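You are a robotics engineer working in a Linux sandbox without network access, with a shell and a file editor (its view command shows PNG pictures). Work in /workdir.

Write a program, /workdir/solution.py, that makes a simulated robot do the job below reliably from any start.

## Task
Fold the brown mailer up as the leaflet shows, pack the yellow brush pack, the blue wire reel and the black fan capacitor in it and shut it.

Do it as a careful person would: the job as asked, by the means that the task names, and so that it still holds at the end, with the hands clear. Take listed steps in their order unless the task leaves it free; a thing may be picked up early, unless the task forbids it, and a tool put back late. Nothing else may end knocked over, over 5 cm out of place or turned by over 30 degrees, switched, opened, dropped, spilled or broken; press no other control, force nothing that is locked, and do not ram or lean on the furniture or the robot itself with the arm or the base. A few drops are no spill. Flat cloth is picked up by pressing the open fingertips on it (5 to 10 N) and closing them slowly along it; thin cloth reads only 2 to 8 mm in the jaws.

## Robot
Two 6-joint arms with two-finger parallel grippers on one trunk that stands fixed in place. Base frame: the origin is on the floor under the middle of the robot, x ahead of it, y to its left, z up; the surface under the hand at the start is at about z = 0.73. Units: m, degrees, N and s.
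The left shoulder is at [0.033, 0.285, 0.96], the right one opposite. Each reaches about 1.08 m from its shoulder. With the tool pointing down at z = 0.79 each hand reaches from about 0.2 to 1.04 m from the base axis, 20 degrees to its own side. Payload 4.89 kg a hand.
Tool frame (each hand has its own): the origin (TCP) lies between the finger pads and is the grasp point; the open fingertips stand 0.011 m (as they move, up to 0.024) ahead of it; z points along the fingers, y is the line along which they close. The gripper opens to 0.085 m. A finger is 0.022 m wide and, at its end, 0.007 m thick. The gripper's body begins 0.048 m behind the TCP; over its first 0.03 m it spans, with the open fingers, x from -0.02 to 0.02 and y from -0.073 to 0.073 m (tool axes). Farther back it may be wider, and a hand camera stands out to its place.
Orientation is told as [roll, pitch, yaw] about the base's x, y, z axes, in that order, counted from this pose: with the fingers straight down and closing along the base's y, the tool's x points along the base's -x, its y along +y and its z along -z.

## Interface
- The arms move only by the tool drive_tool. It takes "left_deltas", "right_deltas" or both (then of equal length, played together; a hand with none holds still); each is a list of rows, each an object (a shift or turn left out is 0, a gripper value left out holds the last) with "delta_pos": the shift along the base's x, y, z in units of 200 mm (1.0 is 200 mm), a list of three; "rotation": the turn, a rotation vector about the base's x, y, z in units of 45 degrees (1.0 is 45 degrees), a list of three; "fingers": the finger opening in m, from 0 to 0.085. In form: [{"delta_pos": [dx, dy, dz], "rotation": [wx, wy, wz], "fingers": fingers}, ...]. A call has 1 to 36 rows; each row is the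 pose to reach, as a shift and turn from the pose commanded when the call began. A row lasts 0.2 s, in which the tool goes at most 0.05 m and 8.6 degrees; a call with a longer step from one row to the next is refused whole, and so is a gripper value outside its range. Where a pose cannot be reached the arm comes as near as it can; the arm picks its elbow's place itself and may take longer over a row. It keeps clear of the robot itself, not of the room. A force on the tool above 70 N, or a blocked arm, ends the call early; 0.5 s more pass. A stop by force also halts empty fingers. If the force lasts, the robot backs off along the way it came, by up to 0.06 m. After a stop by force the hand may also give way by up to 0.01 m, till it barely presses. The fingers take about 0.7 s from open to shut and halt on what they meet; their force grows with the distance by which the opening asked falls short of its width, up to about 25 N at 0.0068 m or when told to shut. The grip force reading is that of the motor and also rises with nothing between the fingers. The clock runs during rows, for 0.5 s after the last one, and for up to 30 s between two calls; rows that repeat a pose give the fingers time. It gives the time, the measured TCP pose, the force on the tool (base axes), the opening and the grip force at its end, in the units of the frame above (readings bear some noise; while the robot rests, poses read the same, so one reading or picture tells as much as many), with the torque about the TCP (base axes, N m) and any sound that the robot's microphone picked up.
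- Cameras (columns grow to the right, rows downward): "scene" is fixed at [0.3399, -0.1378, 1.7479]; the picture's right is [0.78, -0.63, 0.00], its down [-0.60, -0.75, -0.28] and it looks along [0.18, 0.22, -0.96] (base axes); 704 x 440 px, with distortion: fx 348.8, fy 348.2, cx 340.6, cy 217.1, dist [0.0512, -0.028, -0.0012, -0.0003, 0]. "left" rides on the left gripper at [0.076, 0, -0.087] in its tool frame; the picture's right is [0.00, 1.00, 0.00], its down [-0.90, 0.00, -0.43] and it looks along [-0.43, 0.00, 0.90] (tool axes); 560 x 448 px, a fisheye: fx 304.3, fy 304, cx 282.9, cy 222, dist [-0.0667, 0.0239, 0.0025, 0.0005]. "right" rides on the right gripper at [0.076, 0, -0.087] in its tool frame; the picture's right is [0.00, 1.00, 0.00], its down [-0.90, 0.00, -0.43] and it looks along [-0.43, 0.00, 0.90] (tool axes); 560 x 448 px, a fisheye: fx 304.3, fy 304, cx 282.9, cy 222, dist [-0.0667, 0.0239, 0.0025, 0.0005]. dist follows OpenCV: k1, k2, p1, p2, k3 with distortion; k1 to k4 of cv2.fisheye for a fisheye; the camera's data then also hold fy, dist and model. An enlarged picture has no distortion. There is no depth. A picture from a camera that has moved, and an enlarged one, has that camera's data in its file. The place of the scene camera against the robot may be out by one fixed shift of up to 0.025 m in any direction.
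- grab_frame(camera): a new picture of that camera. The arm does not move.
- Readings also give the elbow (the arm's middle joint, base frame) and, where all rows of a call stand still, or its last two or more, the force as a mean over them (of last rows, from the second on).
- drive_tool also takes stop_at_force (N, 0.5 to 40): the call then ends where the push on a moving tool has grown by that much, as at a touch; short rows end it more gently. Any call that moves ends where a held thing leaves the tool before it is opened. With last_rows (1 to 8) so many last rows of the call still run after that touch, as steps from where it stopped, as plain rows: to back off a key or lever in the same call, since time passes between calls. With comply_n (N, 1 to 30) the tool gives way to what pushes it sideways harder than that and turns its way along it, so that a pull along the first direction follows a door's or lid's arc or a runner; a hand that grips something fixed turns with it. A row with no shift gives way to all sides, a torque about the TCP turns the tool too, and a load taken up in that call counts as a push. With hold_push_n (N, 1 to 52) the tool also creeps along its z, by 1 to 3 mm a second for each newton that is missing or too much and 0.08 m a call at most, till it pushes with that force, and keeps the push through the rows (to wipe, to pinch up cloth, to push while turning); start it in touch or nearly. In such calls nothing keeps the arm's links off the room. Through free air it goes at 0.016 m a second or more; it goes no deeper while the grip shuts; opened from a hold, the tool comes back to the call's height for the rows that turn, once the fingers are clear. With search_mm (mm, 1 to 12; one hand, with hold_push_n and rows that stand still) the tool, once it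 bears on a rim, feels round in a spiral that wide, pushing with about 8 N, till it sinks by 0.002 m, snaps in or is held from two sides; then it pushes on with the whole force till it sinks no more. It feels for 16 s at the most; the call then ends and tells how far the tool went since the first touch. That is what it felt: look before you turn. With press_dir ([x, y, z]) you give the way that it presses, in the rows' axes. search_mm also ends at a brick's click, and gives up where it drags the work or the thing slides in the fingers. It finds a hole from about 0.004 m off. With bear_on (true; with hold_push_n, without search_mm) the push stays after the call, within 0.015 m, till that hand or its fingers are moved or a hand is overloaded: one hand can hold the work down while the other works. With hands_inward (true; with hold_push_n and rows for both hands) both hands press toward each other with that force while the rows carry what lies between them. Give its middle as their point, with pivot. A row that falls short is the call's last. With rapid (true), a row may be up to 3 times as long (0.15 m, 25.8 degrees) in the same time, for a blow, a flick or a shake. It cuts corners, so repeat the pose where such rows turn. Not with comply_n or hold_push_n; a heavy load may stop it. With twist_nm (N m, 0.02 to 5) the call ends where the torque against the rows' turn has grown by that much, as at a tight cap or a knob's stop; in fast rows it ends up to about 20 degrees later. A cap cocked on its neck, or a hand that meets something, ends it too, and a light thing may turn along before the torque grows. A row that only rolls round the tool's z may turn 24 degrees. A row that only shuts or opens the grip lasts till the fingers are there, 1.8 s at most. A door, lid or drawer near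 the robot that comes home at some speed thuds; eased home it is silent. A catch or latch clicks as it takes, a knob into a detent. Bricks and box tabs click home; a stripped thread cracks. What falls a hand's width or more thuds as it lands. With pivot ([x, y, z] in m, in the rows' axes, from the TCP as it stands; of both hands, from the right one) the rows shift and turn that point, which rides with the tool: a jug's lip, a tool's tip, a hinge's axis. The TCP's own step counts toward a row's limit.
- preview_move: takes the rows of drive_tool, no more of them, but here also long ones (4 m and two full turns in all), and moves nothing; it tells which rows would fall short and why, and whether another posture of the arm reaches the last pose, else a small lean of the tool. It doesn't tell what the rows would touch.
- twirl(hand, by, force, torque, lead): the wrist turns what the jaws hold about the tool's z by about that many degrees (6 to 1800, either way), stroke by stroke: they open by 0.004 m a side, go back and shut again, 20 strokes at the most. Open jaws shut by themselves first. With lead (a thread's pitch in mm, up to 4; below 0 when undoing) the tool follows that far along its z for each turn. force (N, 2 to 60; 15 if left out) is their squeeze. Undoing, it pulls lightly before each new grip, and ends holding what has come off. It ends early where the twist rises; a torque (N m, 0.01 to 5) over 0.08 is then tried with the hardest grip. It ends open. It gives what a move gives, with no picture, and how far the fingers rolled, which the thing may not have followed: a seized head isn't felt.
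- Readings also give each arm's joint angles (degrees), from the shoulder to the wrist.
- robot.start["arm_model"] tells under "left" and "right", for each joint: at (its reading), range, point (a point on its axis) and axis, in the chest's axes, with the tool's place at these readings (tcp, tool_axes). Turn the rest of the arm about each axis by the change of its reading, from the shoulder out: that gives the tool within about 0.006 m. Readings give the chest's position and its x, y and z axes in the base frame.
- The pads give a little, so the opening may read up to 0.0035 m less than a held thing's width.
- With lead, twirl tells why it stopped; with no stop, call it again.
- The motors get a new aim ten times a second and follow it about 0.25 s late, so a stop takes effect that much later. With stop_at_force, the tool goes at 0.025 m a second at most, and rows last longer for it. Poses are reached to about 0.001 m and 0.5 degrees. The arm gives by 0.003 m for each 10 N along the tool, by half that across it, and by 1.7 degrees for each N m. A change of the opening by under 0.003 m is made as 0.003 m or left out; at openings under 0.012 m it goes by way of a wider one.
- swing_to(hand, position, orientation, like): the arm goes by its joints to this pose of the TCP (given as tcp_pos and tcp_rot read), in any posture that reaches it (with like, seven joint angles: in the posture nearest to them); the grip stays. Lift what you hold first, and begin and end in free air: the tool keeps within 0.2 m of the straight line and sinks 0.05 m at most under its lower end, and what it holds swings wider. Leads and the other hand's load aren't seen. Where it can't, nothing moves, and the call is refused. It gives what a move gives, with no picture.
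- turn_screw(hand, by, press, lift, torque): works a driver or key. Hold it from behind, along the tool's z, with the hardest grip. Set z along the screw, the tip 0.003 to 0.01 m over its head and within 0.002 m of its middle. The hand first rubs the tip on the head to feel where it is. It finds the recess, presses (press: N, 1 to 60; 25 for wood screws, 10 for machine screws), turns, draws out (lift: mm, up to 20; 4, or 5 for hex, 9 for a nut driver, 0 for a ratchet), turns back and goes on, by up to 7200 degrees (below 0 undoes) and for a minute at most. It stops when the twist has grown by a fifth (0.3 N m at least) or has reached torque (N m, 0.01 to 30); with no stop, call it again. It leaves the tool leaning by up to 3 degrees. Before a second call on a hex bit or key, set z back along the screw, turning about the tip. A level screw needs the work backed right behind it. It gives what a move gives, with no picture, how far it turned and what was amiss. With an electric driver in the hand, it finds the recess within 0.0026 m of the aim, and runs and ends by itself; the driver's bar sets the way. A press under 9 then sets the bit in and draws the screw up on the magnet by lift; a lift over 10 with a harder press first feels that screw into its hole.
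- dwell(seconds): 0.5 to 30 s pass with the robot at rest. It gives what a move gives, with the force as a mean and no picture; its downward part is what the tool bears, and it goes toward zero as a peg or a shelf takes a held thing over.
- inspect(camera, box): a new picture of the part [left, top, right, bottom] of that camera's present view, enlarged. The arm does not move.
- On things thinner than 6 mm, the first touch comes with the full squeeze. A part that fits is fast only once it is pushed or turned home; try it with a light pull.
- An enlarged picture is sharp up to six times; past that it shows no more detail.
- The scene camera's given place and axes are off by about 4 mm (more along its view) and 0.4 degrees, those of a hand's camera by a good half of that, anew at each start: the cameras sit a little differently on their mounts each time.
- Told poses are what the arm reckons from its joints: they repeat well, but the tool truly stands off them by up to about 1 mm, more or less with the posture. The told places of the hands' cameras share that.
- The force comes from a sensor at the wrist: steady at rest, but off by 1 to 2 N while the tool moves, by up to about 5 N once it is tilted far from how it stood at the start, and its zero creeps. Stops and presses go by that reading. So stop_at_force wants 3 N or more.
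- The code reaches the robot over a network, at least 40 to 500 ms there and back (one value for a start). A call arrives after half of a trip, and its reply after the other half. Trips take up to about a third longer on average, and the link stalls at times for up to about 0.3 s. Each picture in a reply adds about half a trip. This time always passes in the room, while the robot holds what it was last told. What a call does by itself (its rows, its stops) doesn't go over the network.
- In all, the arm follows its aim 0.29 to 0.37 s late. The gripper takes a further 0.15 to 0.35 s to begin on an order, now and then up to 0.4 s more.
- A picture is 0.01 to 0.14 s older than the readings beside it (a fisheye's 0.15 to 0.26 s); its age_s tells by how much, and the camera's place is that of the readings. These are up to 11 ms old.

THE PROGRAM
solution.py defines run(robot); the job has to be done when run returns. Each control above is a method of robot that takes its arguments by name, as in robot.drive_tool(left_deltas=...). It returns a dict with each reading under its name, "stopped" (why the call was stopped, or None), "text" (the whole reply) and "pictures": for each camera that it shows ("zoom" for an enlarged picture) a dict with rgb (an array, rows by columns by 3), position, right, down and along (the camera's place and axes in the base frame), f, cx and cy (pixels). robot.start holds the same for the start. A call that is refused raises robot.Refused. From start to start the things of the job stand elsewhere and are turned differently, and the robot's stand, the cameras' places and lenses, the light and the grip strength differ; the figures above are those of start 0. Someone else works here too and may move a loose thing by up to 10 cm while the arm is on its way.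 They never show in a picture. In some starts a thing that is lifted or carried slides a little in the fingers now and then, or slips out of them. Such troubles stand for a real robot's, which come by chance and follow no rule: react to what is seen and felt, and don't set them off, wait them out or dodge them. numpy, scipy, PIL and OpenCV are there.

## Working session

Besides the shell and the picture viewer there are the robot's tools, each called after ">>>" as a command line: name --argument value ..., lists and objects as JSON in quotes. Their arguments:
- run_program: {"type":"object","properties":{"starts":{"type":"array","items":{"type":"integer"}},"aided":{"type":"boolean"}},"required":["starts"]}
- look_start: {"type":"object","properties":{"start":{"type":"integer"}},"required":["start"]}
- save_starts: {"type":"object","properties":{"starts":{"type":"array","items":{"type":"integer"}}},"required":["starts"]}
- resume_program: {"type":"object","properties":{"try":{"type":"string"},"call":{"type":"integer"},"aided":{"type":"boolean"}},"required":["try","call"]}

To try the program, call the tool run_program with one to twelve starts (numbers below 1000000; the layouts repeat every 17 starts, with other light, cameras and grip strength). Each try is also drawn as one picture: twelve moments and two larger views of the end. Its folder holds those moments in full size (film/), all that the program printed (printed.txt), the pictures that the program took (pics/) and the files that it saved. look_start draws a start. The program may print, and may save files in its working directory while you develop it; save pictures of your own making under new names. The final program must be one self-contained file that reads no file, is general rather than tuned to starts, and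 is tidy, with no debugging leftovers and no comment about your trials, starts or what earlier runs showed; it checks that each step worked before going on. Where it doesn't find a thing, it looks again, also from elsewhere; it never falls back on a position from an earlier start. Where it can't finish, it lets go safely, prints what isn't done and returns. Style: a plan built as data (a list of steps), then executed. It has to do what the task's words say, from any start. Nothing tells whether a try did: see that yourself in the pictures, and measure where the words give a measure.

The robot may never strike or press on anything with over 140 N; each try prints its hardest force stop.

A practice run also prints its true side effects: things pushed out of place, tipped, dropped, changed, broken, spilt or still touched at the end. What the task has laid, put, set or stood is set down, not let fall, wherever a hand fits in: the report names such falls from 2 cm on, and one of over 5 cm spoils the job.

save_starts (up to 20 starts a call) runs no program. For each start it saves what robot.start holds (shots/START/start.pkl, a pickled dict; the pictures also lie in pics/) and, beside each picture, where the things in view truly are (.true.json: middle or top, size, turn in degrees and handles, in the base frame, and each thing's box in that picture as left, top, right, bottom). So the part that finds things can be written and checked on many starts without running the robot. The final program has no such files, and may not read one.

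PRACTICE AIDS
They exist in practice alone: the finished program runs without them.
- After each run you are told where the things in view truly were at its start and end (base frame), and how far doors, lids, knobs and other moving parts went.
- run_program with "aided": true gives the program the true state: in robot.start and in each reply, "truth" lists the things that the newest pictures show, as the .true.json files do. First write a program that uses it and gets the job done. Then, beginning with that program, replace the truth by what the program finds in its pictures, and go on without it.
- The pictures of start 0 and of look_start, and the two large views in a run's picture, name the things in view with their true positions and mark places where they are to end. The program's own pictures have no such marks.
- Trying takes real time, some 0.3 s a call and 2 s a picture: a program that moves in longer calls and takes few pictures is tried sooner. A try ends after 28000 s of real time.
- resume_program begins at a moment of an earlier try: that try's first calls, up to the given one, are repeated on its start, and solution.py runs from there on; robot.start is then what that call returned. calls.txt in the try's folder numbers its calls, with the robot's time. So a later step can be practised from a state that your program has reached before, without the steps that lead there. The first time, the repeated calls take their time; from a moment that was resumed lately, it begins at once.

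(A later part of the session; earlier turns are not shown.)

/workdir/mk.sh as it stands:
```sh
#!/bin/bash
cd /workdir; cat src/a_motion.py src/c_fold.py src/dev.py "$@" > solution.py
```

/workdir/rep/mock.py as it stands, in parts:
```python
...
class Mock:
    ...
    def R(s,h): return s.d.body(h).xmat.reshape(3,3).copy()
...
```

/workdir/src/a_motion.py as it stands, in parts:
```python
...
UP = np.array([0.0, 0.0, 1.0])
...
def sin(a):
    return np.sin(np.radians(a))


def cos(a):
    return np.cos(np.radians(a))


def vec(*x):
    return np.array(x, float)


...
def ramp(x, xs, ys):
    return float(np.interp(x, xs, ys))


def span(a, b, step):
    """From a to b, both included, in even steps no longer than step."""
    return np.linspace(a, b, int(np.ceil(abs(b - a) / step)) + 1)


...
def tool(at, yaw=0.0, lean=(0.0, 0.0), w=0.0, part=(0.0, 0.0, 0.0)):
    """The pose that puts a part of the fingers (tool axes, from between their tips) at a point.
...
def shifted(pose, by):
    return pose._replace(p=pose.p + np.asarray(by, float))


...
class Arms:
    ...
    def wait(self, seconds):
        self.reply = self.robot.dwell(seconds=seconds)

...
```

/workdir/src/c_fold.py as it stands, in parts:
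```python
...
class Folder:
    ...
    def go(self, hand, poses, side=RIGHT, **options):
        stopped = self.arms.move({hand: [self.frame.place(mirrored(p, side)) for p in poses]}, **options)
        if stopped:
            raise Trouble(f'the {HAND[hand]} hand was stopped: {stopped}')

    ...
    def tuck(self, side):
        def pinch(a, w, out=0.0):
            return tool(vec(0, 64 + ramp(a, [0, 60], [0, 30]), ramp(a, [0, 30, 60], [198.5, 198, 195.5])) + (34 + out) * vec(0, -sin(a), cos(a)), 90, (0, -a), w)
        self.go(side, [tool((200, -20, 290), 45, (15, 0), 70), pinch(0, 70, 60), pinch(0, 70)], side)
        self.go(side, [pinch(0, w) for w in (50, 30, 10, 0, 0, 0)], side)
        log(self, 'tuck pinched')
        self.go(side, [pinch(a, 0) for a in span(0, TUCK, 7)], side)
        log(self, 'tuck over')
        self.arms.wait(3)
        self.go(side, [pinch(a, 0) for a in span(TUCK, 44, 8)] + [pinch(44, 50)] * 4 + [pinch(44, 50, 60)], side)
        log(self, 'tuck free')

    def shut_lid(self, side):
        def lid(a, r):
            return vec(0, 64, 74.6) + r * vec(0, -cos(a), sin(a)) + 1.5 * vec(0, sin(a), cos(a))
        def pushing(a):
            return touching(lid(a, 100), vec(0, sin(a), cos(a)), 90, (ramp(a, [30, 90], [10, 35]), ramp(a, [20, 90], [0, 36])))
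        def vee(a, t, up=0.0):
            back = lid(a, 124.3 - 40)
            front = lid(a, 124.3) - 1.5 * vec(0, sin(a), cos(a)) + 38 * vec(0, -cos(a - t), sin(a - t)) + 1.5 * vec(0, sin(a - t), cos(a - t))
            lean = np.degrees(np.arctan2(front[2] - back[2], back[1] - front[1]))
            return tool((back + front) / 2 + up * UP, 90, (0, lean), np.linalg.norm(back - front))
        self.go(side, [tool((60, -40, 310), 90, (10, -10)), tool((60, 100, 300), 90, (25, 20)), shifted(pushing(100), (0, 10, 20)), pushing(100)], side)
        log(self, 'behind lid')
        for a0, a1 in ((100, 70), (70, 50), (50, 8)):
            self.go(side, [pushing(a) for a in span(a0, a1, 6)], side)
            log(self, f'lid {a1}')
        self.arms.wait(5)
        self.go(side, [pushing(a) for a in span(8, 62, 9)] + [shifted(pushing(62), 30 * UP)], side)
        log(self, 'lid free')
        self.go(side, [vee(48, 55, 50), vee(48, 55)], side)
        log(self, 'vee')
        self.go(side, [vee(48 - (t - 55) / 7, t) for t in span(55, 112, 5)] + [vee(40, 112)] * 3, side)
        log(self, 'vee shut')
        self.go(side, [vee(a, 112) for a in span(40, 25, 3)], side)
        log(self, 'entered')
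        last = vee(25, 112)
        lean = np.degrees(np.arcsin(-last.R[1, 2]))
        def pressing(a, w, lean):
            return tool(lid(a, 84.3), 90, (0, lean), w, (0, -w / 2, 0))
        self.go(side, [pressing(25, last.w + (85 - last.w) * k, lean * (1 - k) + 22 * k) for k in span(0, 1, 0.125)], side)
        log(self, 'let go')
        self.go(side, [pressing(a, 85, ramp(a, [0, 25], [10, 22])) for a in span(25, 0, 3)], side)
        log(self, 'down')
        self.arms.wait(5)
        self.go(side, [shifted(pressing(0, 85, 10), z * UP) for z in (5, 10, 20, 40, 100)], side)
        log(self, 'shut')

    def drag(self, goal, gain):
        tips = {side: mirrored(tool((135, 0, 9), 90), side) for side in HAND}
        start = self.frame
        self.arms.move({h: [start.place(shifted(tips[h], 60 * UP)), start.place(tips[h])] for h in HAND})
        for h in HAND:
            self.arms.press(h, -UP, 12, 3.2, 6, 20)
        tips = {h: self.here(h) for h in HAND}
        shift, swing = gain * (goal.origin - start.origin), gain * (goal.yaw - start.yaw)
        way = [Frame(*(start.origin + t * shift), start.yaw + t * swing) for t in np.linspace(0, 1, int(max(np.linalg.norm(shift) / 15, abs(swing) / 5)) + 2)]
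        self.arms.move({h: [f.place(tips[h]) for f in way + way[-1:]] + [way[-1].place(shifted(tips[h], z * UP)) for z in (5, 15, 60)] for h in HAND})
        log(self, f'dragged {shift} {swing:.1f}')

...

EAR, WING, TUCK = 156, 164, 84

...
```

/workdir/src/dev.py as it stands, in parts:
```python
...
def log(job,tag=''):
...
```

```bash
cd /workdir && cat rep/mock.py && cat rep/h.py && cat rep/t7.py
```

```text
"""My own replica of the mailer and the two hands, with a mock of the robot's interface."""
import numpy as np, mujoco, pickle, cv2
from scipy.spatial import ConvexHull
from scipy.spatial.transform import Rotation as Rot
R0=np.diag([-1.,1,-1]); TZ=0.7294
def rect(a,b,c,d): return [(a,c),(b,c),(b,d),(a,d)]
def mir(p,su=1,sv=1): return [(su*u,sv*v) for u,v in p]
EAR=[(100.8,135.2),(135,132.6),(160.2,119),(160.2,71),(156.5,67.4),(100.8,67.4)]
WING=[(93.3,140),(104,142),(114,146),(126,155),(140,169),(156.3,192),(156.3,233),(93.3,255)]
TUCK=[(87.8,261.4),(87.8,308),(85,318.5),(77.3,326.2),(66.8,329)]; TUCK=TUCK+mir(TUCK,-1)[::-1]
P={'base':(None,None,None,rect(-103,103,-64,64),0),
 'front wall':('base',(0,-64),(-1,0),rect(-100.8,100.8,-137.1,-64),200),
 'back wall':('base',(0,64),(1,0),rect(-100.8,100.8,64,137.1),200),
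 'lid':('back wall',(0,137.1),(1,0),rect(-93.3,93.3,137.1,261.4),186),
 'tuck flap':('lid',(0,261.4),(1,0),TUCK,175)}
for n,s in(('left',-1),('right',1)):
    P[n+' front ear']=('front wall',(s*99.8,0),(0,-s),mir(EAR,s,-1),68)
    P[n+' back ear']=('back wall',(s*99.8,0),(0,-s),mir(EAR,s),68)
    P[n+' outer wall']=('base',(s*103.3,0),(0,-s),mir(rect(103.3,176.4,-65.5,65.5),s),131)
    P[n+' wall top']=(n+' outer wall',(s*176.4,0),(0,-s),mir(rect(177.3,183,-61.7,61.7),s),123)
    P[n+' inner wall']=(n+' wall top',(s*183,0),(0,-s),mir(rect(183,253.3,-59.5,59.5),s),123)
    P[n+' lid wing']=('lid',(s*92.2,0),(0,-s),mir(WING,s),115)
def tip_ahead(w): return 0.011+np.sqrt(0.057**2-(0.0375-(0.0853-w)/2)**2)-0.043
def xml(items,mu,xe):
    meshes=[]
    def mesh(n,V): meshes.append(f'<mesh name="{n}" vertex="{" ".join("%.5f"%x for x in np.ravel(V)/1000)}"/>'); return f'type="mesh" mesh="{n}"'
    def panel(n):
        par,piv,ax,out,L=P[n]; k=n.replace(' ','_')
        V=[(u,v,z) for u,v in out for z in(-1.5,1.5)]
        if len(out)==4 or n=='tuck flap':
            a=np.array(V); g=f'type="box" pos="{" ".join(map(str,a.mean(0)/1000))}" size="{" ".join(map(str,np.ptp(a,axis=0)/2000))}"'
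        else: g=mesh(k,V)
        j='<freejoint name="base"/>' if par is None else f'<joint name="{n}" pos="{piv[0]/1000} {piv[1]/1000} 0" axis="{ax[0]} {ax[1]} 0" range="-120 {125 if ("top" in n or "inner" in n) else 178}" armature="2e-5" damping="0.004" frictionloss="0.01" stiffness="1" solimpfriction="0.99 0.999 0.001" solreffriction="0.004 1"/>'
        return f'<body name="{n}">{j}<geom name="{n}" {g} density="170" friction="0.4" contype="1" conaffinity="7"/>'+''.join(panel(c) for c in P if P[c][0]==n)+'</body>'
    def hand(h,ct):
        A=f'contype="{ct}" conaffinity="{9}" priority="1" mass="0.01"'
        s=f'<body name="{h}c" gravcomp="1"><freejoint name="{h}c"/><inertial pos="0 0 0" mass="1e4" diaginertia="1e3 1e3 1e3"/><body name="{h}" gravcomp="1"><inertial pos="0 0 0" mass="1" diaginertia=".01 .01 .01"/>'
        for i,k in enumerate((3000,1700,3200)): s+=f'<joint name="{h}s{i}" type="slide" axis="{" ".join(map(str,np.eye(3)[i]))}" stiffness="{k}" damping="120"/>'
        for i in range(3): s+=f'<joint name="{h}r{i}" axis="{" ".join(map(str,np.eye(3)[i]))}" stiffness="34" damping="1.5"/>'
        s+=f'<geom name="{h} palm" {mesh(h+"palm",[(x*a,y*b,z) for a,b,z in((15,14,-50),(20,38,-62),(30,38,-100)) for x in(-1,1) for y in(-1,1)])} {A} friction="0.6"/>'
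        s+=f'<geom name="{h} body" type="cylinder" pos="0 0 -0.17" size="0.04 0.07" {A} friction="0.6"/><geom name="{h} wrist" type="capsule" pos="0 0 -0.245" size="0.045 0.02" {A} friction="0.6"/>'
        s+=f'<geom name="{h} sidebox" type="box" pos="-0.04 0 -0.104" size="0.012 0.016 0.019" {A} friction="0.6"/><geom name="{h} camera" type="box" pos="0.08 0 -0.1" size="0.015 0.018 0.018" {A} friction="0.6"/><geom name="{h} bracket" type="box" pos="0.05 0 -0.125" size="0.03 0.015 0.008" {A} friction="0.6"/>'
        for f,g in(('A',1),('B',-1)):
            s+=f'<body name="{h}{f}" gravcomp="1"><inertial pos="0 0 0" mass="0.1" diaginertia="1e-4 1e-4 1e-4"/><joint name="{h}{f}y" type="slide" axis="0 {g} 0" damping="20"/><joint name="{h}{f}z" type="slide" axis="0 0 1" damping="20"/>'
            s+=f'<geom name="{h} pad{f}" type="box" pos="0 {g*0.003} -0.01875" size="0.0095 0.003 0.01875" {A} friction="{mu}"/><geom name="{h} padw{f}" type="box" pos="0 {g*0.003} -0.02" size="0.011 0.0029 0.0175" {A} friction="{mu}"/>'
            s+=f'<geom name="{h} follower{f}" {mesh(h+"fol"+f,[(x,g*y,z) for x in(-7.5,7.5) for y,z in((6,-6),(12.5,-8),(30,-45),(28,-54),(6,-52))])} {A} friction="{mu}"/>'
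            s+=f'<body name="{h}{f}l" pos="0 {g*0.0075} -0.0445" gravcomp="1"><inertial pos="0 0 0" mass="0.01" diaginertia="1e-4 1e-4 1e-4"/><joint name="{h}{f}l" axis="{-g} 0 0" damping="0.5" armature="0.002"/><geom name="{h} link{f}" type="box" pos="0 0 -0.0285" size="0.0195 0.0045 0.033" {A} friction="0.6"/></body>'
            s+=f'<body name="{h}{f}o" pos="0 {g*0.0255} -0.051" gravcomp="1"><inertial pos="0 0 0" mass="0.01" diaginertia="1e-4 1e-4 1e-4"/><joint name="{h}{f}o" axis="{-g} 0 0" damping="0.5" armature="0.002"/><geom name="{h} coupler{f}" type="box" pos="0 0 -0.0235" size="0.0135 0.006 0.028" {A} friction="0.6"/></body></body>'
        return s+'</body></body>'
    body=panel('base')+hand('left',2)+hand('right',4)
    for n,(p,sz,yaw) in items.items():
        g=f'type="cylinder" size="{sz[0]/2} {sz[2]/2}"' if 'reel' in n else f'type="box" size="{sz[0]/2} {sz[1]/2} {sz[2]/2}"'
        body+=f'<body name="{n}" pos="{p[0]} {p[1]} {TZ+sz[2]/2}" euler="0 0 {yaw}"><freejoint/><geom name="{n}" {g} mass="0.035" friction="0.4" contype="1" conaffinity="7"/></body>'
    act=''.join(f'<position name="{h}{f}y" joint="{h}{f}y" kp="7000" forcerange="-25 25"/><position name="{h}{f}z" joint="{h}{f}z" kp="30000"/><position name="{h}{f}l" joint="{h}{f}l" kp="50"/><position name="{h}{f}o" joint="{h}{f}o" kp="50"/>' for h in('left','right') for f in 'AB')
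    eq=''.join(f'<joint joint1="{h}Ay" joint2="{h}By" solref="0.004 1" solimp="0.99 0.999 0.001"/>' for h in('left','right'))
    ex=''.join(f'<exclude body1="{n} outer wall" body2="{n} inner wall"/>' for n in('left','right'))
    return f'''<mujoco><option timestep="0.001" integrator="implicitfast" cone="elliptic" impratio="30" noslip_iterations="3"/><default><geom solref="0.004 1" solimp="0.98 0.999 0.0005"/></default><asset>{"".join(meshes)}</asset>
<worldbody><geom name="table" type="box" pos="{xe+0.4} 0 {TZ-0.02}" size="0.4 0.8 0.02" friction="0.38" contype="8" conaffinity="7"/>{body}</worldbody><actuator>{act}</actuator><equality>{eq}</equality><contact>{ex}</contact></mujoco>'''
class Refused(Exception): pass
class Mock:
    Refused=Refused
    def __init__(s,c=(0.53,0.0),yaw=-90,items={},mu=0.65,angles={},folds={},xe=0.445):
        s.m=m=mujoco.MjModel.from_xml_string(xml(items,mu,xe)); s.d=d=mujoco.MjData(m); s.items=items
        d.qpos[:3]=[c[0],c[1],TZ+0.0015]; d.qpos[3:7]=[np.cos(np.radians(yaw/2)),0,0,np.sin(np.radians(yaw/2))]
        s.names=[n for n in P if n!='base']; J=[m.joint(n) for n in s.names]
        s.ji=np.array([j.id for j in J]); s.qi=np.array([j.qposadr[0] for j in J]); s.vi=np.array([j.dofadr[0] for j in J])
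        s.L=np.array([P[n][4] for n in s.names])/1000; s.th0=np.zeros(16); s.big=np.full(16,15.); s.creep=np.zeros(16); s.latched={'left':False,'right':False}
        for n,a in folds.items():
            i=s.names.index(n); s.big[i]=a; s.creep[i]=1; s.th0[i]=0.6*(a-15)+min(10,a/9)-8.5*min(1,(a-15)/40); d.qpos[s.qi[i]]=np.radians(angles.get(n,s.th0[i]+8))
        for n,a in angles.items(): d.qpos[s.qi[s.names.index(n)]]=np.radians(a)
        s.H=('left','right'); s.cmd={'left':(np.array([0.5,0.25,1.0]),R0),'right':(np.array([0.5,-0.25,1.0]),R0)}
        s.w={h:0.085 for h in s.H}; s.wnow=dict(s.w); s.cq={h:m.joint(h+'c').qposadr[0] for h in s.H}; s.cv={h:m.joint(h+'c').dofadr[0] for h in s.H}
        s.sq={h:m.joint(h+'s0').qposadr[0] for h in s.H}; s.ai={h:m.actuator(h+'Ay').id for h in s.H}; s.fq={h:m.joint(h+'Ay').qposadr[0] for h in s.H}
        s.gn=[m.geom(i).name for i in range(m.ngeom)]; s.touch={}; s.frames=[]; s.calls=0; s.minhh=1; s.poses=[]; s.marks=[]; s.sound=None
        for h in s.H:
            for f in 'AB': d.joint(h+f+'y').qpos=0.0425; d.joint(h+f+'z').qpos=0.011
        s.hg={h:[i for i,n in enumerate(s.gn) if n.startswith(h+' ') and n not in P] for h in s.H}
        s.play(s.cmd,s.cmd,0.5); s.start=s.reply()
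    def crease(s,dt):
        th=np.degrees(s.d.qpos[s.qi]); s.big=np.maximum(s.big,np.abs(th)); x=np.minimum(1,(s.big-15)/40)
        e0=15+0.4*(s.big-15)+8.5*x; held=np.abs(th-s.th0)>e0-np.minimum(10,s.big/9)*s.creep-3
        s.creep=np.where(held,s.creep+(1-s.creep)*dt/2.5,s.creep)*np.exp(-np.maximum(0,th-getattr(s,'thp',th))*held/15); s.thp=th
        e=e0-np.minimum(10,s.big/9)*s.creep*x; s.th0=np.clip(s.th0,th-e,th+e)
        k=s.L*(1.5-0.55*x)/np.radians(e0); s.m.jnt_stiffness[s.ji]=k; s.m.qpos_spring[s.qi]=np.radians(s.th0); s.m.dof_frictionloss[s.vi]=k*np.radians(1+7.5*x)
        for n in s.H:
            I=[s.names.index(n+q) for q in(' outer wall',' wall top',' inner wall')]
            if not s.latched[n] and abs(th[I[0]]-90)<5 and th[I].sum()>267: s.latched[n]=True; s.sound='click'
            if s.latched[n]: s.m.qpos_spring[s.qi[I]]=np.pi/2; s.m.jnt_stiffness[s.ji[I]]=6
    def force(s,h): return s.R(h)@(s.d.qpos[s.sq[h]:s.sq[h]+3]*np.array([3000,1700,3200]))
    def R(s,h): return s.d.body(h).xmat.reshape(3,3).copy()
    def play(s,A,B,T,stop=None):
        d=s.d; n=max(1,int(round(T/0.02))); r={h:Rot.from_matrix(A[h][1].T@B[h][1]).as_rotvec() for h in s.H}
        Q={h:(Rot.from_matrix(A[h][1])*Rot.from_rotvec(np.outer(np.arange(n+1)/n,r[h]))).as_quat()[:,[3,0,1,2]] for h in s.H}
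        for k in range(n):
            for h in s.H:
                q,v=s.cq[h],s.cv[h]; d.qpos[q:q+3]=A[h][0]+(B[h][0]-A[h][0])*k/n; d.qpos[q+3:q+7]=Q[h][k]
                d.qvel[v:v+3]=(B[h][0]-A[h][0])/(n*0.02); d.qvel[v+3:v+6]=r[h]/(n*0.02)
                s.wnow[h]+=np.clip(s.w[h]-s.wnow[h],-0.0024,0.0024); w=float(np.clip(2*d.qpos[s.fq[h]],0,0.0853)); a=np.arcsin((w/2-0.005)/0.057)
                c=[s.wnow[h]/2-(0.002 if s.wnow[h]<1e-4 and w>0.001 else 0),tip_ahead(w),a,0.78*(a+0.087)-0.66+0.75*w/0.085*0.0+0.0]
                c[3]=np.arctan2(w/2+0.0255-(0.056+0.006*w/0.085),0.045); i=s.ai[h]; d.ctrl[i:i+8]=c+c
            s.crease(0.02); mujoco.mj_step(s.m,d,20)
            if k%2==0:
                f=np.zeros(6)
                for i in range(d.ncon):
                    a,b=s.gn[d.contact.geom1[i]],s.gn[d.contact.geom2[i]]
                    if 'table' in(a,b) and (a in P or b in P or a in s.items or b in s.items): continue
                    mujoco.mj_contactForce(s.m,d,i,f)
                    if f[0]>0.3: key=' / '.join(sorted((a,b))); s.touch[key]=max(s.touch.get(key,0),f[0])
            if stop:
                why=stop()
                if why: return why,{h:(A[h][0]+(B[h][0]-A[h][0])*(k+1)/n,Rot.from_quat(Q[h][k+1][[1,2,3,0]]).as_matrix()) for h in s.H}
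        return None,B
    def gap(s):
        return min(mujoco.mj_geomDistance(s.m,s.d,a,b,0.1,None) for a in s.hg['left'] for b in s.hg['right'])
    def drive_tool(s,left_deltas=None,right_deltas=None,stop_at_force=None,**kw):
        assert not kw,kw
        rows={'left':left_deltas,'right':right_deltas}; N=len(left_deltas or right_deltas); assert 1<=N<=36
        c0=dict(s.cmd); F0={h:s.force(h) for h in s.H}; why=None; s.sound=None
        for i in range(N):
            B=dict(s.cmd); T=0.2; mv={}
            for h in s.H:
                if rows[h]:
                    r=rows[h][i]; B[h]=(c0[h][0]+0.2*np.array(r.get('delta_pos',[0,0,0])),Rot.from_rotvec(np.radians(45)*np.array(r.get('rotation',[0,0,0]))).as_matrix()@c0[h][1])
                    dp=B[h][0]-s.cmd[h][0]; dist=np.linalg.norm(dp); ang=np.degrees(Rot.from_matrix(B[h][1]@s.cmd[h][1].T).magnitude())
                    if dist>0.05 or ang>8.6: raise Refused(f'step {dist} {ang}')
                    if 'fingers' in r:
                        assert 0<=r['fingers']<=0.085
                        if dist<1e-6 and ang<1e-3 and abs(r['fingers']-s.w[h])>1e-3: T=max(T,0.3+abs(r['fingers']-s.wnow[h])/0.12)
                        s.w[h]=r['fingers']
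                    if dist>1e-6: mv[h]=dp/dist
                    if stop_at_force: T=max(T,dist/0.025)
            def stop():
                for h in s.H:
                    if np.linalg.norm(s.force(h))>70: return 'overload'
                    if stop_at_force and h in mv and -(s.force(h)-F0[h])@mv[h]>stop_at_force: return 'touch'
            why,s.cmd=s.play(s.cmd,B,T,stop); s.poses.append(dict(s.cmd))
            if np.linalg.norm(s.cmd['left'][0]-s.cmd['right'][0])<0.35: s.minhh=min(s.minhh,s.gap())
            if getattr(s,'rec',0) and len(s.poses)%s.rec==0: s.snap()
            if why: break
        s.play(s.cmd,s.cmd,0.5); return s.reply(why)
    def dwell(s,seconds): s.play(s.cmd,s.cmd,seconds); return s.reply()
    def grab_frame(s,camera): r=s.reply(); r['pictures']={camera:{'rgb':np.zeros((4,4,3),np.uint8)}}; return r
    def reply(s,why=None):
        s.calls+=1; d=s.d; r={'stopped':why,'text':'','clock':d.time}
        if s.sound: r['text']='sound: click'
        for h in s.H:
            r[h+'_tcp_pos']=d.body(h).xpos.copy().tolist(); r[h+'_tcp_rot']=Rot.from_matrix(s.R(h)@R0).as_euler('xyz',degrees=True).tolist()
            r[h+'_contact_force']=s.force(h).tolist(); r[h+'_gripper_width']=2*d.qpos[s.fq[h]]; r[h+'_finger_force']=abs(d.actuator_force[s.ai[h]])
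        def thing(n,b):
            Rm=d.body(b).xmat.reshape(3,3); return {'name':n,'centre':d.body(b).xpos.copy().tolist(),'yaw':round(float(np.degrees(np.arctan2(Rm[1,0],Rm[0,0]))),1),'tilt':round(float(np.degrees(np.arccos(min(1,Rm[2,2])))))}
        r['truth']=[thing('brown mailer','base')]+[{'name':'brown mailer '+n,'now':float(np.degrees(d.qpos[q]))} for n,q in zip(s.names,s.qi)]+[thing(n,n) for n in s.items]
        return r
    def report(s):
        out='; '.join(f'{k} {v:.0f}' for k,v in s.touch.items()).replace('left ','l ').replace('right ','r ')+f' | gap {s.minhh*1000:.0f}'; s.touch={}; s.minhh=1; return out
    def hulls(s):
        if not hasattr(s,'_h'):
            s._h=[]; m=s.m
            for g in range(1,m.ngeom):
                t,z=m.geom_type[g],m.geom_size[g]
                if t==6: V=np.array([(a,b,c) for a in(-1,1) for b in(-1,1) for c in(-1,1)])*z
                elif t==7: k=m.geom_dataid[g]; V=m.mesh_vert[m.mesh_vertadr[k]:m.mesh_vertadr[k]+m.mesh_vertnum[k]].astype(float)
                else: V=np.array([(z[0]*np.cos(a),z[0]*np.sin(a),c*(z[1]+(z[0] if t==3 else 0))) for a in np.arange(12)*np.pi/6 for c in(-1,1)])
                H=ConvexHull(V); s._h.append((g,V,H.simplices,H.equations[:,:3]))
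        return s._h
    def snap(s): s.frames.append((s.d.time,s.d.geom_xpos.copy(),s.d.geom_xmat.copy(),s.d.qpos[:3].copy()))
    def draw(s,fr,az,el,at=(0,0,0.07),size=300,span=0.42):
        t,X,Mx,c=fr; a,e=np.radians([az,el]); f=np.array([np.cos(a)*np.cos(e),np.sin(a)*np.cos(e),-np.sin(e)]); r=np.array([np.sin(a),-np.cos(a),0]); dn=np.cross(f,r)
        C=np.stack([r,dn,f]); im=np.full((size,size,3),245,np.uint8); Z=np.full((size,size),9.); yy,xx=np.mgrid[:size,:size]
        for g,V,S,Nn in s.hulls():
            Rm=Mx[g].reshape(3,3); W=(V@Rm.T+X[g]-c-at)@C.T; q=W[:,:2]*size/span+size/2; n=Nn@Rm.T@C.T; nm=s.gn[g]
            col=np.array((215,165,95) if nm in P else (230,230,40) if nm in s.items else (90,200,90) if 'pad' in nm else (110,130,220) if nm.startswith('left') else (220,110,110))
            for tri,nn in zip(S,n):
                if nn[2]>-1e-3: continue
                mk=np.zeros((size,size),np.uint8); cv2.fillConvexPoly(mk,np.round(q[tri]*16).astype(np.int32),1,shift=4); I=np.nonzero(mk)
                z=np.clip(W[tri[0],2]-((I[1]-q[tri[0],0])*nn[0]+(I[0]-q[tri[0],1])*nn[1])*span/size/nn[2],W[tri,2].min(),W[tri,2].max()); ok=z<Z[I]
                Z[I[0][ok],I[1][ok]]=z[ok]; im[I[0][ok],I[1][ok]]=col*(0.55+0.45*abs(nn@[0.45,0.6,0.66]))
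        E=(np.abs(np.diff(Z,axis=0,prepend=9))>0.006)|(np.abs(np.diff(Z,axis=1,prepend=9))>0.006); im[E]//=2
        cv2.putText(im,f'{t:.1f}',(2,12),0,0.4,(0,0,0)); return im
    def sheet(s,name,views=((0,0),),cols=5,frames=None,**k):
        ims=[s.draw(f,*v,**k) for v in views for f in (frames or s.frames)]
        while len(ims)%cols: ims.append(np.zeros_like(ims[0]))
        cv2.imwrite(name,np.vstack([np.hstack(ims[i:i+cols]) for i in range(0,len(ims),cols)])[...,::-1])
import sys,time; sys.path.insert(0,'/workdir/rep')
from mock import Mock
import numpy as np
for f in ('a_motion','c_fold','dev'): exec(compile(open(f'/workdir/src/{f}.py').read(),f,'exec'))
def setup(**k):
    r=Mock(**k); arms=Arms(r); eyes=TrueEyes(arms); eyes.locate(); return r,Folder(arms,eyes)
from h import *
import pickle
FO={'front wall':139,'back wall':138,'left front ear':154,'right front ear':154,'left back ear':154,'right back ear':154}
AN={'front wall':89,'back wall':89,'left front ear':90,'right front ear':90,'left back ear':90,'right back ear':90}
for s_ in('left','right'):
    for k in('outer wall','wall top','inner wall'): AN[f'{s_} {k}']=90; FO[f'{s_} {k}']=95
r,J=setup(c=(0.53,0.0),yaw=-90,folds=FO,angles=AN,mu=0.8)
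for k in list(SH):
    if SH[k] in('lfe','rfe','lbe','rbe','lo','lt','li','ro','rt','ri'): del SH[k]
J.both([tool((230,-30,160),0,(42,0),0)],[tool((-230,-30,160),0,(-42,0),85)])
_r=r.report
r.report=lambda:'; '.join(x for x in _r().split('; ') if not re.search(r'ear /|/ . (front|back) ear|back wall / . wall top',x))
r.report(); log(J,'start')
try:
    J.hold_side_wall(LEFT); J.wing(RIGHT); J.hold_side_wall(RIGHT); J.leave_side_wall(LEFT); J.wing(LEFT)
    J.hold_side_wall(LEFT); J.leave_side_wall(RIGHT); J.tuck(RIGHT); J.shut_lid(RIGHT)
    J.leave_side_wall(LEFT); log(J,'end')
except Trouble as e: print(e); log(J,'fail')
r.sheet('/workdir/m1.png',views=((90,8),),cols=6,size=260,span=0.45,at=(0.0,0.0,0.16))
pickle.dump((r.poses,r.marks),open('/tmp/poses.pkl','wb'))
```

```bash
cd /workdir && cat ex/e8.py ex/e10.py && cat rep/t4.py rep/ik.py && cat vis.py
```

```text
def run(robot):
    J=begin(robot); xe=table_edge(J.frame)-5
    try:
        J.bring(Frame(xe+85,np.clip(J.frame.origin[1],-40,50),729.4,-90))
        J.tip_blank(xe-J.frame.origin[0]); J.back_wall(); J.eyes.locate(); snapshot(J,'a_back'); J.front_wall(); J.eyes.locate()
        J.ears(RIGHT); J.eyes.locate(); J.ears(LEFT); J.eyes.locate(); snapshot(J,'b_ears'); J.outer_wall(LEFT); J.eyes.locate(); J.outer_wall(RIGHT); J.eyes.locate()
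        snapshot(J,'c_outer')
        J.hold_ears(RIGHT); snapshot(J,'d_hold'); J.inner_wall(RIGHT)
    except Trouble as e: print(e); log(J,'fail')
    snapshot(J,'z_end')
def run(robot):
    J=resume(robot); J.arms.reply={**J.arms.reply,**robot.grab_frame(camera='scene')}; J.eyes.locate(); side=RIGHT
    try:
        J.hold_back_wall(RIGHT,24); J.inner_wall(RIGHT); J.eyes.locate()
        J.go(LEFT,[shifted(J.here(LEFT),(0,-30,60)),tool((-250,-30,220),0,(-30,0),58)]); log(J,'let go')
        J.seat_wall(RIGHT); print(J.arms.reply['text'][-600:], [k for k in J.arms.reply])
        J.go(RIGHT,[shifted(J.here(RIGHT),12*UP)]*3); log(J,'lifted'); snapshot(J,'first','right')
        J.arms.press(RIGHT,-UP,20,3.2,5,20)
        J.inner_wall(LEFT); J.eyes.locate(); J.go(RIGHT,[shifted(J.here(RIGHT),(40,-30,100))]); J.seat_wall(LEFT)
        J.go(LEFT,[shifted(J.here(LEFT),(-60,-30,120))]); log(J,'free')
    except Trouble as e: print(e); log(J,'fail')
    snapshot(J,'z_end',half=100)
import ik,pickle,sys
poses,marks=pickle.load(open('/tmp/poses.pkl','rb'))
for dx,dy in ((-0.106,0.08),(-0.106,-0.05),(0.106,-0.07)):
    print(dx,dy); ik.check(poses,marks,dx,dy)
import pickle,numpy as np
from scipy.spatial.transform import Rotation as Rot
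AM=pickle.load(open('/workdir/shots/4/start.pkl','rb'))['arm_model']; I=[0,1,3,4,5,6]
class Arm:
    def __init__(s,h):
        m=AM[h]; s.q0=np.radians(m['at'])[I]; s.rng=np.radians(m['range'])[I]; s.P=np.array(m['point'])[I]+[0,0,.96]; s.A=np.array(m['axis'])[I]; s.t=np.array(m['tcp'])+[0,0,.96]; s.T=np.array(m['tool_axes']).T; s.q=s.q0.copy()
    def fk(s,q):
        R=np.eye(3); t=np.zeros(3); P=[];A=[]
        for p,a,d in zip(s.P,s.A,q-s.q0):
            P.append(R@p+t); A.append(R@a); K=np.cross(np.eye(3),a); Q=np.eye(3)+np.sin(d)*K+(1-np.cos(d))*K@K; t=t+R@(p-Q@p); R=R@Q
        return R@s.t+t,R@s.T,np.array(P),np.array(A)
    def ik(s,p,R):
        for it in range(40):
            x,M,P,A=s.fk(s.q); e=np.r_[p-x,0.3*Rot.from_matrix(R@M.T).as_rotvec()]
            if np.linalg.norm(e)<2e-4: break
            J=np.r_[np.cross(A,x-P).T,0.3*A.T]; d=J.T@np.linalg.solve(J@J.T+1e-4*np.eye(6),e); s.q=np.clip(s.q+d*min(1,.3/np.abs(d).max()),*s.rng.T)
        return np.linalg.norm(e)*1000,P
def seg(P): 
    return np.vstack([np.linspace(a,b,6) for a,b in zip(P[2:-1],P[3:])])
def check(poses,marks,dx=0,dy=0,ALL=False):
    A={h:Arm(h) for h in AM}; last=0; out=[]
    for tag,n in marks:
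        if n==last: continue
        E={h:0 for h in A}; Q={h:[] for h in A}; W={h:[] for h in A}; gap=9
        for c in poses[last:n]:
            S={}
            for h in A:
                q=A[h].q.copy(); e,P=A[h].ik(c[h][0]+[dx,dy,0],c[h][1]); E[h]=max(E[h],e); Q[h].append(np.degrees(np.r_[A[h].q,np.abs(A[h].q-q).max()])); S[h]=seg(np.vstack([P,c[h][0]+[dx,dy,0]-0.1*c[h][1][:,2]])); d=lambda p:np.hypot(max(p[0]-.14,0),max(p[2]-.8,0)); W[h].append([min(min(d(p)-.075 for p in P[3:]),d(c[h][0]+[dx,dy,0]+c[h][1]@[.08,0,-.1])-.04),0,P[3:,2].min()])
            gap=min(gap,np.linalg.norm(S['left'][:,None]-S['right'],axis=2).min())
        last=n; s=f'{tag:16s} arms {gap*1000:.0f}'
        for h in A:
            q=np.array(Q[h]); w=np.min(W[h],0)*1000
            s+=f' | {h[0]} err{E[h]:.0f} elb {q[:,2].min():.0f}..{q[:,2].max():.0f} j5 {q[:,4].min():.0f}..{q[:,4].max():.0f} j6 {q[:,5].min():.0f}..{q[:,5].max():.0f} step{q[:,6].max():.0f} body{w[0]:.0f} z{w[2]-729:.0f}'
        if ALL or gap<.17 or any(E[h]>2 or np.array(Q[h])[:,2].max()>152 or np.array(Q[h])[:,2].min()<25 or np.min(W[h],0)[0]<0.005 or np.abs(np.array(Q[h])[:,5]).max()>165 or np.abs(np.array(Q[h])[:,4]-90).max()>68 for h in A): print(s)
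import numpy as np, cv2
def project(p, X):
    d=np.asarray(X,float)-p['position']
    x=d@p['right']; y=d@p['down']; z=d@p['along']
    m=p.get('model'); f=p['f']; fy=p.get('fy',f)
    if m=='fisheye':
        r=np.hypot(x,y); th=np.arctan2(r,z); k=p['dist']; t2=th*th
        s=th*(1+t2*(k[0]+t2*(k[1]+t2*(k[2]+t2*k[3]))))/np.maximum(r,1e-9)
        a,b=x*s,y*s
    else:
        z=np.maximum(z,1e-3); a,b=x/z,y/z
        if m=='radial':
            k1,k2,p1,p2,k3=p['dist']; r2=a*a+b*b; g=1+r2*(k1+r2*(k2+r2*k3))
            a,b=a*g+2*p1*a*b+p2*(r2+2*a*a), b*g+p1*(r2+2*b*b)+2*p2*a*b
    return np.stack([f*a+p['cx'],fy*b+p['cy']],-1)
def ortho(p,c,yaw,z,ur,vr,res):
    u=np.arange(ur[0],ur[1],res); v=np.arange(vr[1],vr[0],-res)
    U,V=np.meshgrid(u,v); a=np.radians(yaw)
    X=np.stack([c[0]+U*np.cos(a)-V*np.sin(a),c[1]+U*np.sin(a)+V*np.cos(a),np.full_like(U,z)],-1)
    q=project(p,X).astype(np.float32)
    h,w=p['rgb'].shape[:2]
    ok=(q[...,0]>1)&(q[...,0]<w-2)&(q[...,1]>1)&(q[...,1]<h-2)
    return cv2.remap(p['rgb'],q[...,0],q[...,1],cv2.INTER_CUBIC),ok
```

View /workdir/runs/028_start4/z_end.png

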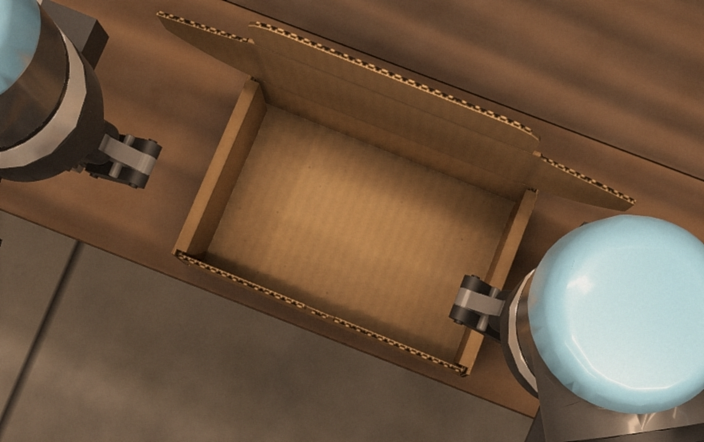

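```bash
cd /workdir && python3 - <<'E'
s=open('src/c_fold.py').read()
a=s.index("    def shut_lid(self, side):"); b=s.index("    def drag(self")
new='''    def shut_lid(self, side):
        def on_lid(a, r):
            return vec(0, 64, 74.6) + r * vec(0, -cos(a), sin(a)) + 1.5 * vec(0, sin(a), cos(a))
        def on_tuck(a, t, r):
            return on_lid(a, 124.3) - 1.5 * vec(0, sin(a), cos(a)) + r * vec(0, -cos(a - t), sin(a - t)) + 1.5 * vec(0, sin(a - t), cos(a - t))
        def pushing(t, up=0.0):
            return tool(on_tuck(ramp(t, [45, 70, 90], [90, 80, 78]), t, 44) + up * UP, 90, (0, 25), 58, (0, FRONT * 29, 0))
        def vee(a, t):
            back, front = on_lid(a, 124.3 - ramp(t, [90, 110], [34, 42])), on_tuck(a, t, ramp(t, [90, 110], [44, 40]))
            lean = np.degrees(np.arctan2(front[2] - back[2], back[1] - front[1]))
            return tool((back + front) / 2, 90, (0, lean), np.linalg.norm(back - front))
        self.go(side, [shifted(pushing(35, 50), (0, -50, 0)), pushing(35, 30), pushing(35)], side)
        log(self, 'over tuck')
        self.go(side, [pushing(t) for t in span(35, 90, 8)], side)
        log(self, 'tuck 90')
        self.go(side, [vee(a, ramp(a, [55, 78], [ENTRY, 90])) for a in span(78, 50, 4)], side)
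        log(self, 'vee shut')
        self.go(side, [vee(a, ENTRY) for a in span(50, 35, 3)], side)
        log(self, 'vee 35')
        self.go(side, [vee(a, ENTRY) for a in span(35, 25, 3)], side)
        log(self, 'entered')
        last = vee(25, ENTRY)
        lean = np.degrees(np.arcsin(-last.R[1, 2]))
        def pressing(a, w, lean):
            return tool(on_lid(a, 82.3), 90, (0, lean), w, (0, -FRONT * w / 2, 0))
        self.go(side, [pressing(25, last.w + (85 - last.w) * k, lean * (1 - k) + 12 * k) for k in span(0, 1, 0.125)], side)
        log(self, 'let go')
        self.go(side, [pressing(a, 85, 12) for a in span(25, -1, 3)], side)
        log(self, 'down')
        self.arms.wait(8)
        self.go(side, [shifted(pressing(0, 85, 12), z * UP) for z in (5, 10, 20, 40, 100)], side)
        log(self, 'shut')

'''
s=s[:a]+new+s[b:]
s=s.replace("EAR, WING, TUCK = 156, 164, 84","EAR, WING, TUCK, ENTRY, FRONT = 156, 164, 80, 112, 1")
s=s.replace("""        log(self, 'tuck over')
        self.arms.wait(3)
""","""        log(self, 'tuck over')
""")
open('src/c_fold.py','w').write(s)
E
cd rep && python3 -c "
from h import *
print(tool((0,0,0),90).R)" && time python3 t7.py 2>&1 | tail -32 | cut -c1-260
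```

```text
[[ 1. -0.  0.]
 [-0. -1.  0.]
 [ 0.  0. -1.]]
38 wing 45: F=85 B=91 lid=12 lw=35 rw=96 | 529 0 732 -90.0 t1 L[-1.8 3.  0.2] R[2.2 0. 32.5]
       l padB / l wall top 16; r padA / r wall top 17; l lid wing / l padwA 3; l lid wing / l padwB 4; l lid wing / l padB 4 | gap 100
39 wing 100: F=85 B=91 lid=9 lw=99 rw=96 | 529 0 732 -90.0 t1 L[-3.9 1.1 2. ] R[2.1 -0. 32.5]
       l lid wing / l padB 4; r padA / r wall top 17 | gap 100
42 wing 164: F=85 B=85 lid=-6 lw=160 rw=96 | 529 0 733 -90.0 t1 L[-2. -1.7 0.1] R[3.6 -0.2 32.8]
       l lid wing / l padB 4; r padA / r wall top 17
49 wing free: F=85 B=85 lw=96 rw=96 | 529 0 731 -90.1 t0 L[-0. 0. -0.] R[0.9 -0. 32.3]
       l lid wing / l padB 2; r padA / r wall top 17 | gap 100
63 tuck pinched: F=85 B=88 lid=2 lw=96 rw=96 | 529 0 731 -90.0 t0 L[-0.8 -0. 32.3] R[0. 0.2 0.5]
       r padA / r wall top 16; l padB / l wall top 17; r padB / tuck flap 6; r padA / tuck flap 6; r padwA / tuck flap 0; r padwB / tuck flap 0 | gap 100
66 tuck over: F=85 B=85 lid=-5 tuck=91 lw=96 rw=96 | 529 0 731 -90.0 t0 L[-1. -0.4 32.3] R[-0.1 -1.9 1.7]
       r padA / tuck flap 7; r padwA / tuck flap 1; r padB / tuck flap 7; r padwB / tuck flap 1; l padB / l wall top 16
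69 tuck free: F=85 B=85 tuck=50 lw=96 rw=96 | 529 0 731 -90.0 t0 L[-1. -0.1 32.3] R[-0. 0. 0.]
       r padA / tuck flap 6; r padwA / tuck flap 1; r padB / tuck flap 6; r padwB / tuck flap 1; l padB / l wall top 16 | gap 99
72 over tuck: F=85 B=85 lid=1 tuck=52 lw=96 rw=96 | 529 0 731 -90.0 t0 L[-0.9 0.2 32.3] R[0. 0. 0.6]
       l padB / l wall top 16; r padA / tuck flap 0
74 tuck 90: F=85 B=91 lid=10 tuck=89 lw=96 rw=96 | 529 0 731 -90.0 t0 L[-0.9 0.1 32.3] R[0. -0.4 6. ]
       l padB / l wall top 16; r padA / tuck flap 4; lid / r padB 3
76 vee shut: F=85 B=91 lid=38 tuck=111 lw=96 rw=96 | 529 0 731 -90.0 t0 L[-0.9 -0.1 32.3] R[-0. -2.8 5.5]
       lid / r padB 5; r padA / tuck flap 4; l padB / l wall top 16 | gap 99
78 vee 35: F=85 B=90 lid=54 tuck=110 lw=96 rw=96 | 529 0 731 -89.9 t0 L[-0.9 -0.3 32.3] R[-0. -2.5 4. ]
       lid / r padB 3; r padA / tuck flap 2; l padB / l wall top 16 | gap 94
80 entered: F=85 B=89 lid=65 tuck=110 lw=96 rw=96 | 529 0 731 -89.9 t0 L[-0.9 -0.8 32.3] R[0. -2.4 3.1]
       lid / r padB 3; r padA / tuck flap 2; l padB / l wall top 17 | gap 90
82 let go: F=85 B=90 lid=63 tuck=104 lw=96 rw=96 | 529 0 731 -89.9 t0 L[-0.9 -0.5 32.3] R[0. 1.1 2.1]
       lid / r padB 4; r padA / tuck flap 3; l padB / l wall top 17; front wall / tuck flap 1
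84 down: F=85 B=91 lid=85 tuck=94 lw=96 rw=96 | 529 0 731 -89.9 t0 L[-0.9 -0.6 32.3] R[0.1 0.8 19.8]
       front wall / tuck flap 1; lid / r padB 11; l padB / l wall top 16; base / tuck flap 3
94 shut: F=84 B=91 lid=85 tuck=94 lw=96 rw=96 | 529 0 731 -89.9 t0 L[-1.2 0.3 32.4] R[-0. 0. -0.]
       base / tuck flap 3; lid / r padB 10; l padB / l wall top 16; front wall / tuck flap 1 | gap 78
95 end: F=84 B=91 lid=85 tuck=94 lw=96 rw=96 | 529 1 731 -89.8 t0 L[0. -0. 0.] R[0. 0. -0.]
       front wall / tuck flap 1; l padB / l wall top 11
real	0m14.441s
user	0m14.603s
sys	0m0.043s
```

```bash
cd /workdir/rep && sed -i 's|map(str,a.mean(0)/1000)|map(str,(a.max(0)+a.min(0))/2000)|' mock.py && python3 t7.py 2>&1 | tail -18 | cut -c1-200 && python3 t4.py
```

```text
72 over tuck: F=85 B=85 lid=1 tuck=53 lw=96 rw=96 | 529 0 731 -90.1 t0 L[-1.  0.1 32.3] R[0. 0. 0.6]
       l padB / l wall top 16; r padA / tuck flap 1 | gap 100
74 tuck 90: F=85 B=91 lid=10 tuck=89 lw=96 rw=96 | 529 0 731 -90.0 t0 L[-0.9 0. 32.3] R[-0. -0.4 6.1]
       r padA / tuck flap 3; l padB / l wall top 16; lid / r padB 4
76 vee shut: F=85 B=91 lid=38 tuck=111 lw=96 rw=96 | 529 0 731 -90.0 t0 L[-0.9 -0.1 32.3] R[-0.1 -2.8 5.5]
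       lid / r padB 4; r padA / tuck flap 4; l padB / l wall top 16 | gap 99
78 vee 35: F=85 B=90 lid=54 tuck=110 lw=96 rw=96 | 529 0 731 -90.0 t0 L[-0.9 -0.4 32.3] R[-0.1 -2.5 4. ]
       lid / r padB 2; r padA / tuck flap 2; l padB / l wall top 16 | gap 94
80 entered: F=85 B=89 lid=65 tuck=110 lw=96 rw=96 | 529 0 731 -89.9 t0 L[-0.9 -0.8 32.3] R[-0. -2.3 3.1]
       lid / r padB 3; r padA / tuck flap 2; l padB / l wall top 17 | gap 90
82 let go: F=85 B=91 lid=63 tuck=100 lw=96 rw=96 | 529 0 731 -89.9 t0 L[-1. -0.6 32.3] R[0.1 1.6 2.8]
       lid / r padB 4; r padA / tuck flap 3; l padB / l wall top 17; front wall / tuck flap 2
84 down: F=85 B=91 lid=91 tuck=88 lw=96 rw=96 | 529 0 731 -89.9 t0 L[-1. -0.8 32.3] R[0.1 0.3 2.1]
       front wall / tuck flap 2; lid / r padB 3; l padB / l wall top 17
94 shut: F=85 B=91 lid=91 tuck=88 lw=96 rw=96 | 529 0 731 -89.9 t0 L[-0.9 -0.9 32.3] R[-0. -0. 0.]
       front wall / tuck flap 1; lid / r padB 1; l padB / l wall top 17
95 end: F=85 B=91 lid=91 tuck=88 lw=96 rw=96 | 529 1 731 -90.0 t0 L[0. 0. 0.] R[0. 0. -0.]
       front wall / tuck flap 1; l padB / l wall top 11
-0.106 0.08
wing 100         arms 398 | l err0 elb 137..154 j5 40..46 j6 -35..-6 step12 body174 z233 | r err0 elb 139..139 j5 49..49 j6 12..12 step0 body149 z144
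wing 164         arms 312 | l err0 elb 145..155 j5 46..88 j6 -6..19 step12 body144 z254 | r err0 elb 139..139 j5 49..49 j6 12..12 step0 body149 z144
wing free        arms 312 | l err0 elb 145..155 j5 41..88 j6 -40..19 step15 body143 z248 | r err0 elb 139..139 j5 49..49 j6 12..12 step0 body149 z144
-0.106 -0.05
wing 100         arms 398 | l err0 elb 142..142 j5 48..48 j6 6..6 step0 body152 z144 | r err0 elb 138..152 j5 39..48 j6 -28..2 step12 body171 z233
wing 164         arms 312 | l err0 elb 142..142 j5 48..48 j6 6..6 step0 body152 z144 | r err0 elb 142..153 j5 48..91 j6 2..23 step11 body143 z254
wing free        arms 312 | l err0 elb 142..142 j5 48..48 j6 6..6 step0 body152 z144 | r err0 elb 142..153 j5 41..91 j6 -33..23 step13 body141 z248
0.106 -0.07
```

```bash
cd /workdir && python3 - <<'E'
import json,glob
f=sorted(glob.glob('shots/4/pics/*scene*.true.json'))[0]
d=json.load(open(f))
d=d if isinstance(d,list) else d.get('things',d)
for t in d:
    if not t['name'].startswith('brown mailer '): print(t)
E
tail -5 runs/028_start4/calls.txt; tail -8 runs/028_start4/printed.txt | cut -c1-250; ls shots/4/pics
```

```text
{'name': 'brown mailer', 'centre': [0.53, 0.081, 0.731], 'size': [0.206, 0.128, 0.003], 'yaw': -90.0, 'tilt': 0, 'foot_top_z': [0.73, 0.733], 'box': [289, 176, 383, 251]}
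{'name': 'yellow brush pack', 'centre': [0.509, -0.268, 0.738], 'size': [0.04, 0.07, 0.016], 'yaw': -179.0, 'tilt': 0, 'foot_top_z': [0.73, 0.746], 'box': [449, 257, 483, 283]}
{'name': 'blue wire reel', 'centre': [0.604, -0.215, 0.738], 'size': [0.052, 0.052, 0.017], 'yaw': -136.0, 'tilt': 0, 'foot_top_z': [0.73, 0.747], 'box': [446, 216, 468, 238]}
{'name': 'black fan capacitor', 'centre': [0.59, 0.395, 0.738], 'size': [0.038, 0.055, 0.017], 'yaw': 106.0, 'tilt': 0, 'foot_top_z': [0.73, 0.747], 'box': [223, 141, 239, 159]}
133 319.6 s drive_tool
134 320.9 s drive_tool
135 322.5 s drive_tool
136 322.8 s grab_frame
137 323.1 s inspect
    ! stopped in row 13 (left hand): the held thing left the tool; the commanded pose is now the measured one
306 squeezed tip[-99.9   0.6  12.4] w9.2: lfe=90 rfe=90 lbe=90 rbe=90 lo=90 lt=72 li=108 ro=90 rt=94 ri=86 F~88 B~86 | 427 51 731 -91.0 t0 L[1.6 3.2 4.8] R[-0.3 -3.5 24.8]
309 done: lfe=90 rfe=90 rbe=90 lo=90 lt=80 li=100 ro=90 rt=94 ri=86 F~88 B~85 | 427 51 731 -91.0 t0 L[-0.  0.2 0.5] R[-0.3 -2.6 24.5]
317 seat 8 tip[-97.8  -9.6  76.1] w0.0: F=89 B=89 lid=3 lfe=90 lbe=90 lo=90 lt=81 li=99 rt=93 | 426 47 731 -91.0 t0 L[0.1 -1.2 9. ] R[-0.3 -0.5 -0.3]
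    ! heard: click, clickclock: 315.9 / heard: click, click
320 seat 16 tip[-97.5  -9.9  75.8] w0.0: F=89 B=89 lid=3 lfe=90 lbe=90 lo=90 lt=81 li=98 rt=93 | 426 47 731 -91.0 t0 L[0.6 -2. 17.4] R[-0.2 -0.4 -0.2]
321 seat 26 tip[-97.3  -9.9  75.3] w0.0: F=89 B=89 lid=3 lfe=90 lbe=90 lo=90 lt=87 li=92 rt=93 | 426 47 731 -91.0 t0 L[0.8 -3.3 23.8] R[-0.2 -0.4 -0.2]
322 free: lid=3 tuck=1 lfe=90 rfe=90 rbe=90 lt=87 ro=90 rt=93 ri=86 F~89 B~89 | 425 50 731 -91.0 t0 L[0.4 1.3 -0.2] R[-0.3 -0.6 0.2]
000_left.json
000_left.png
000_left.true.json
000_right.json
000_right.png
000_right.true.json
000_scene.json
000_scene.png
000_scene.true.json
```

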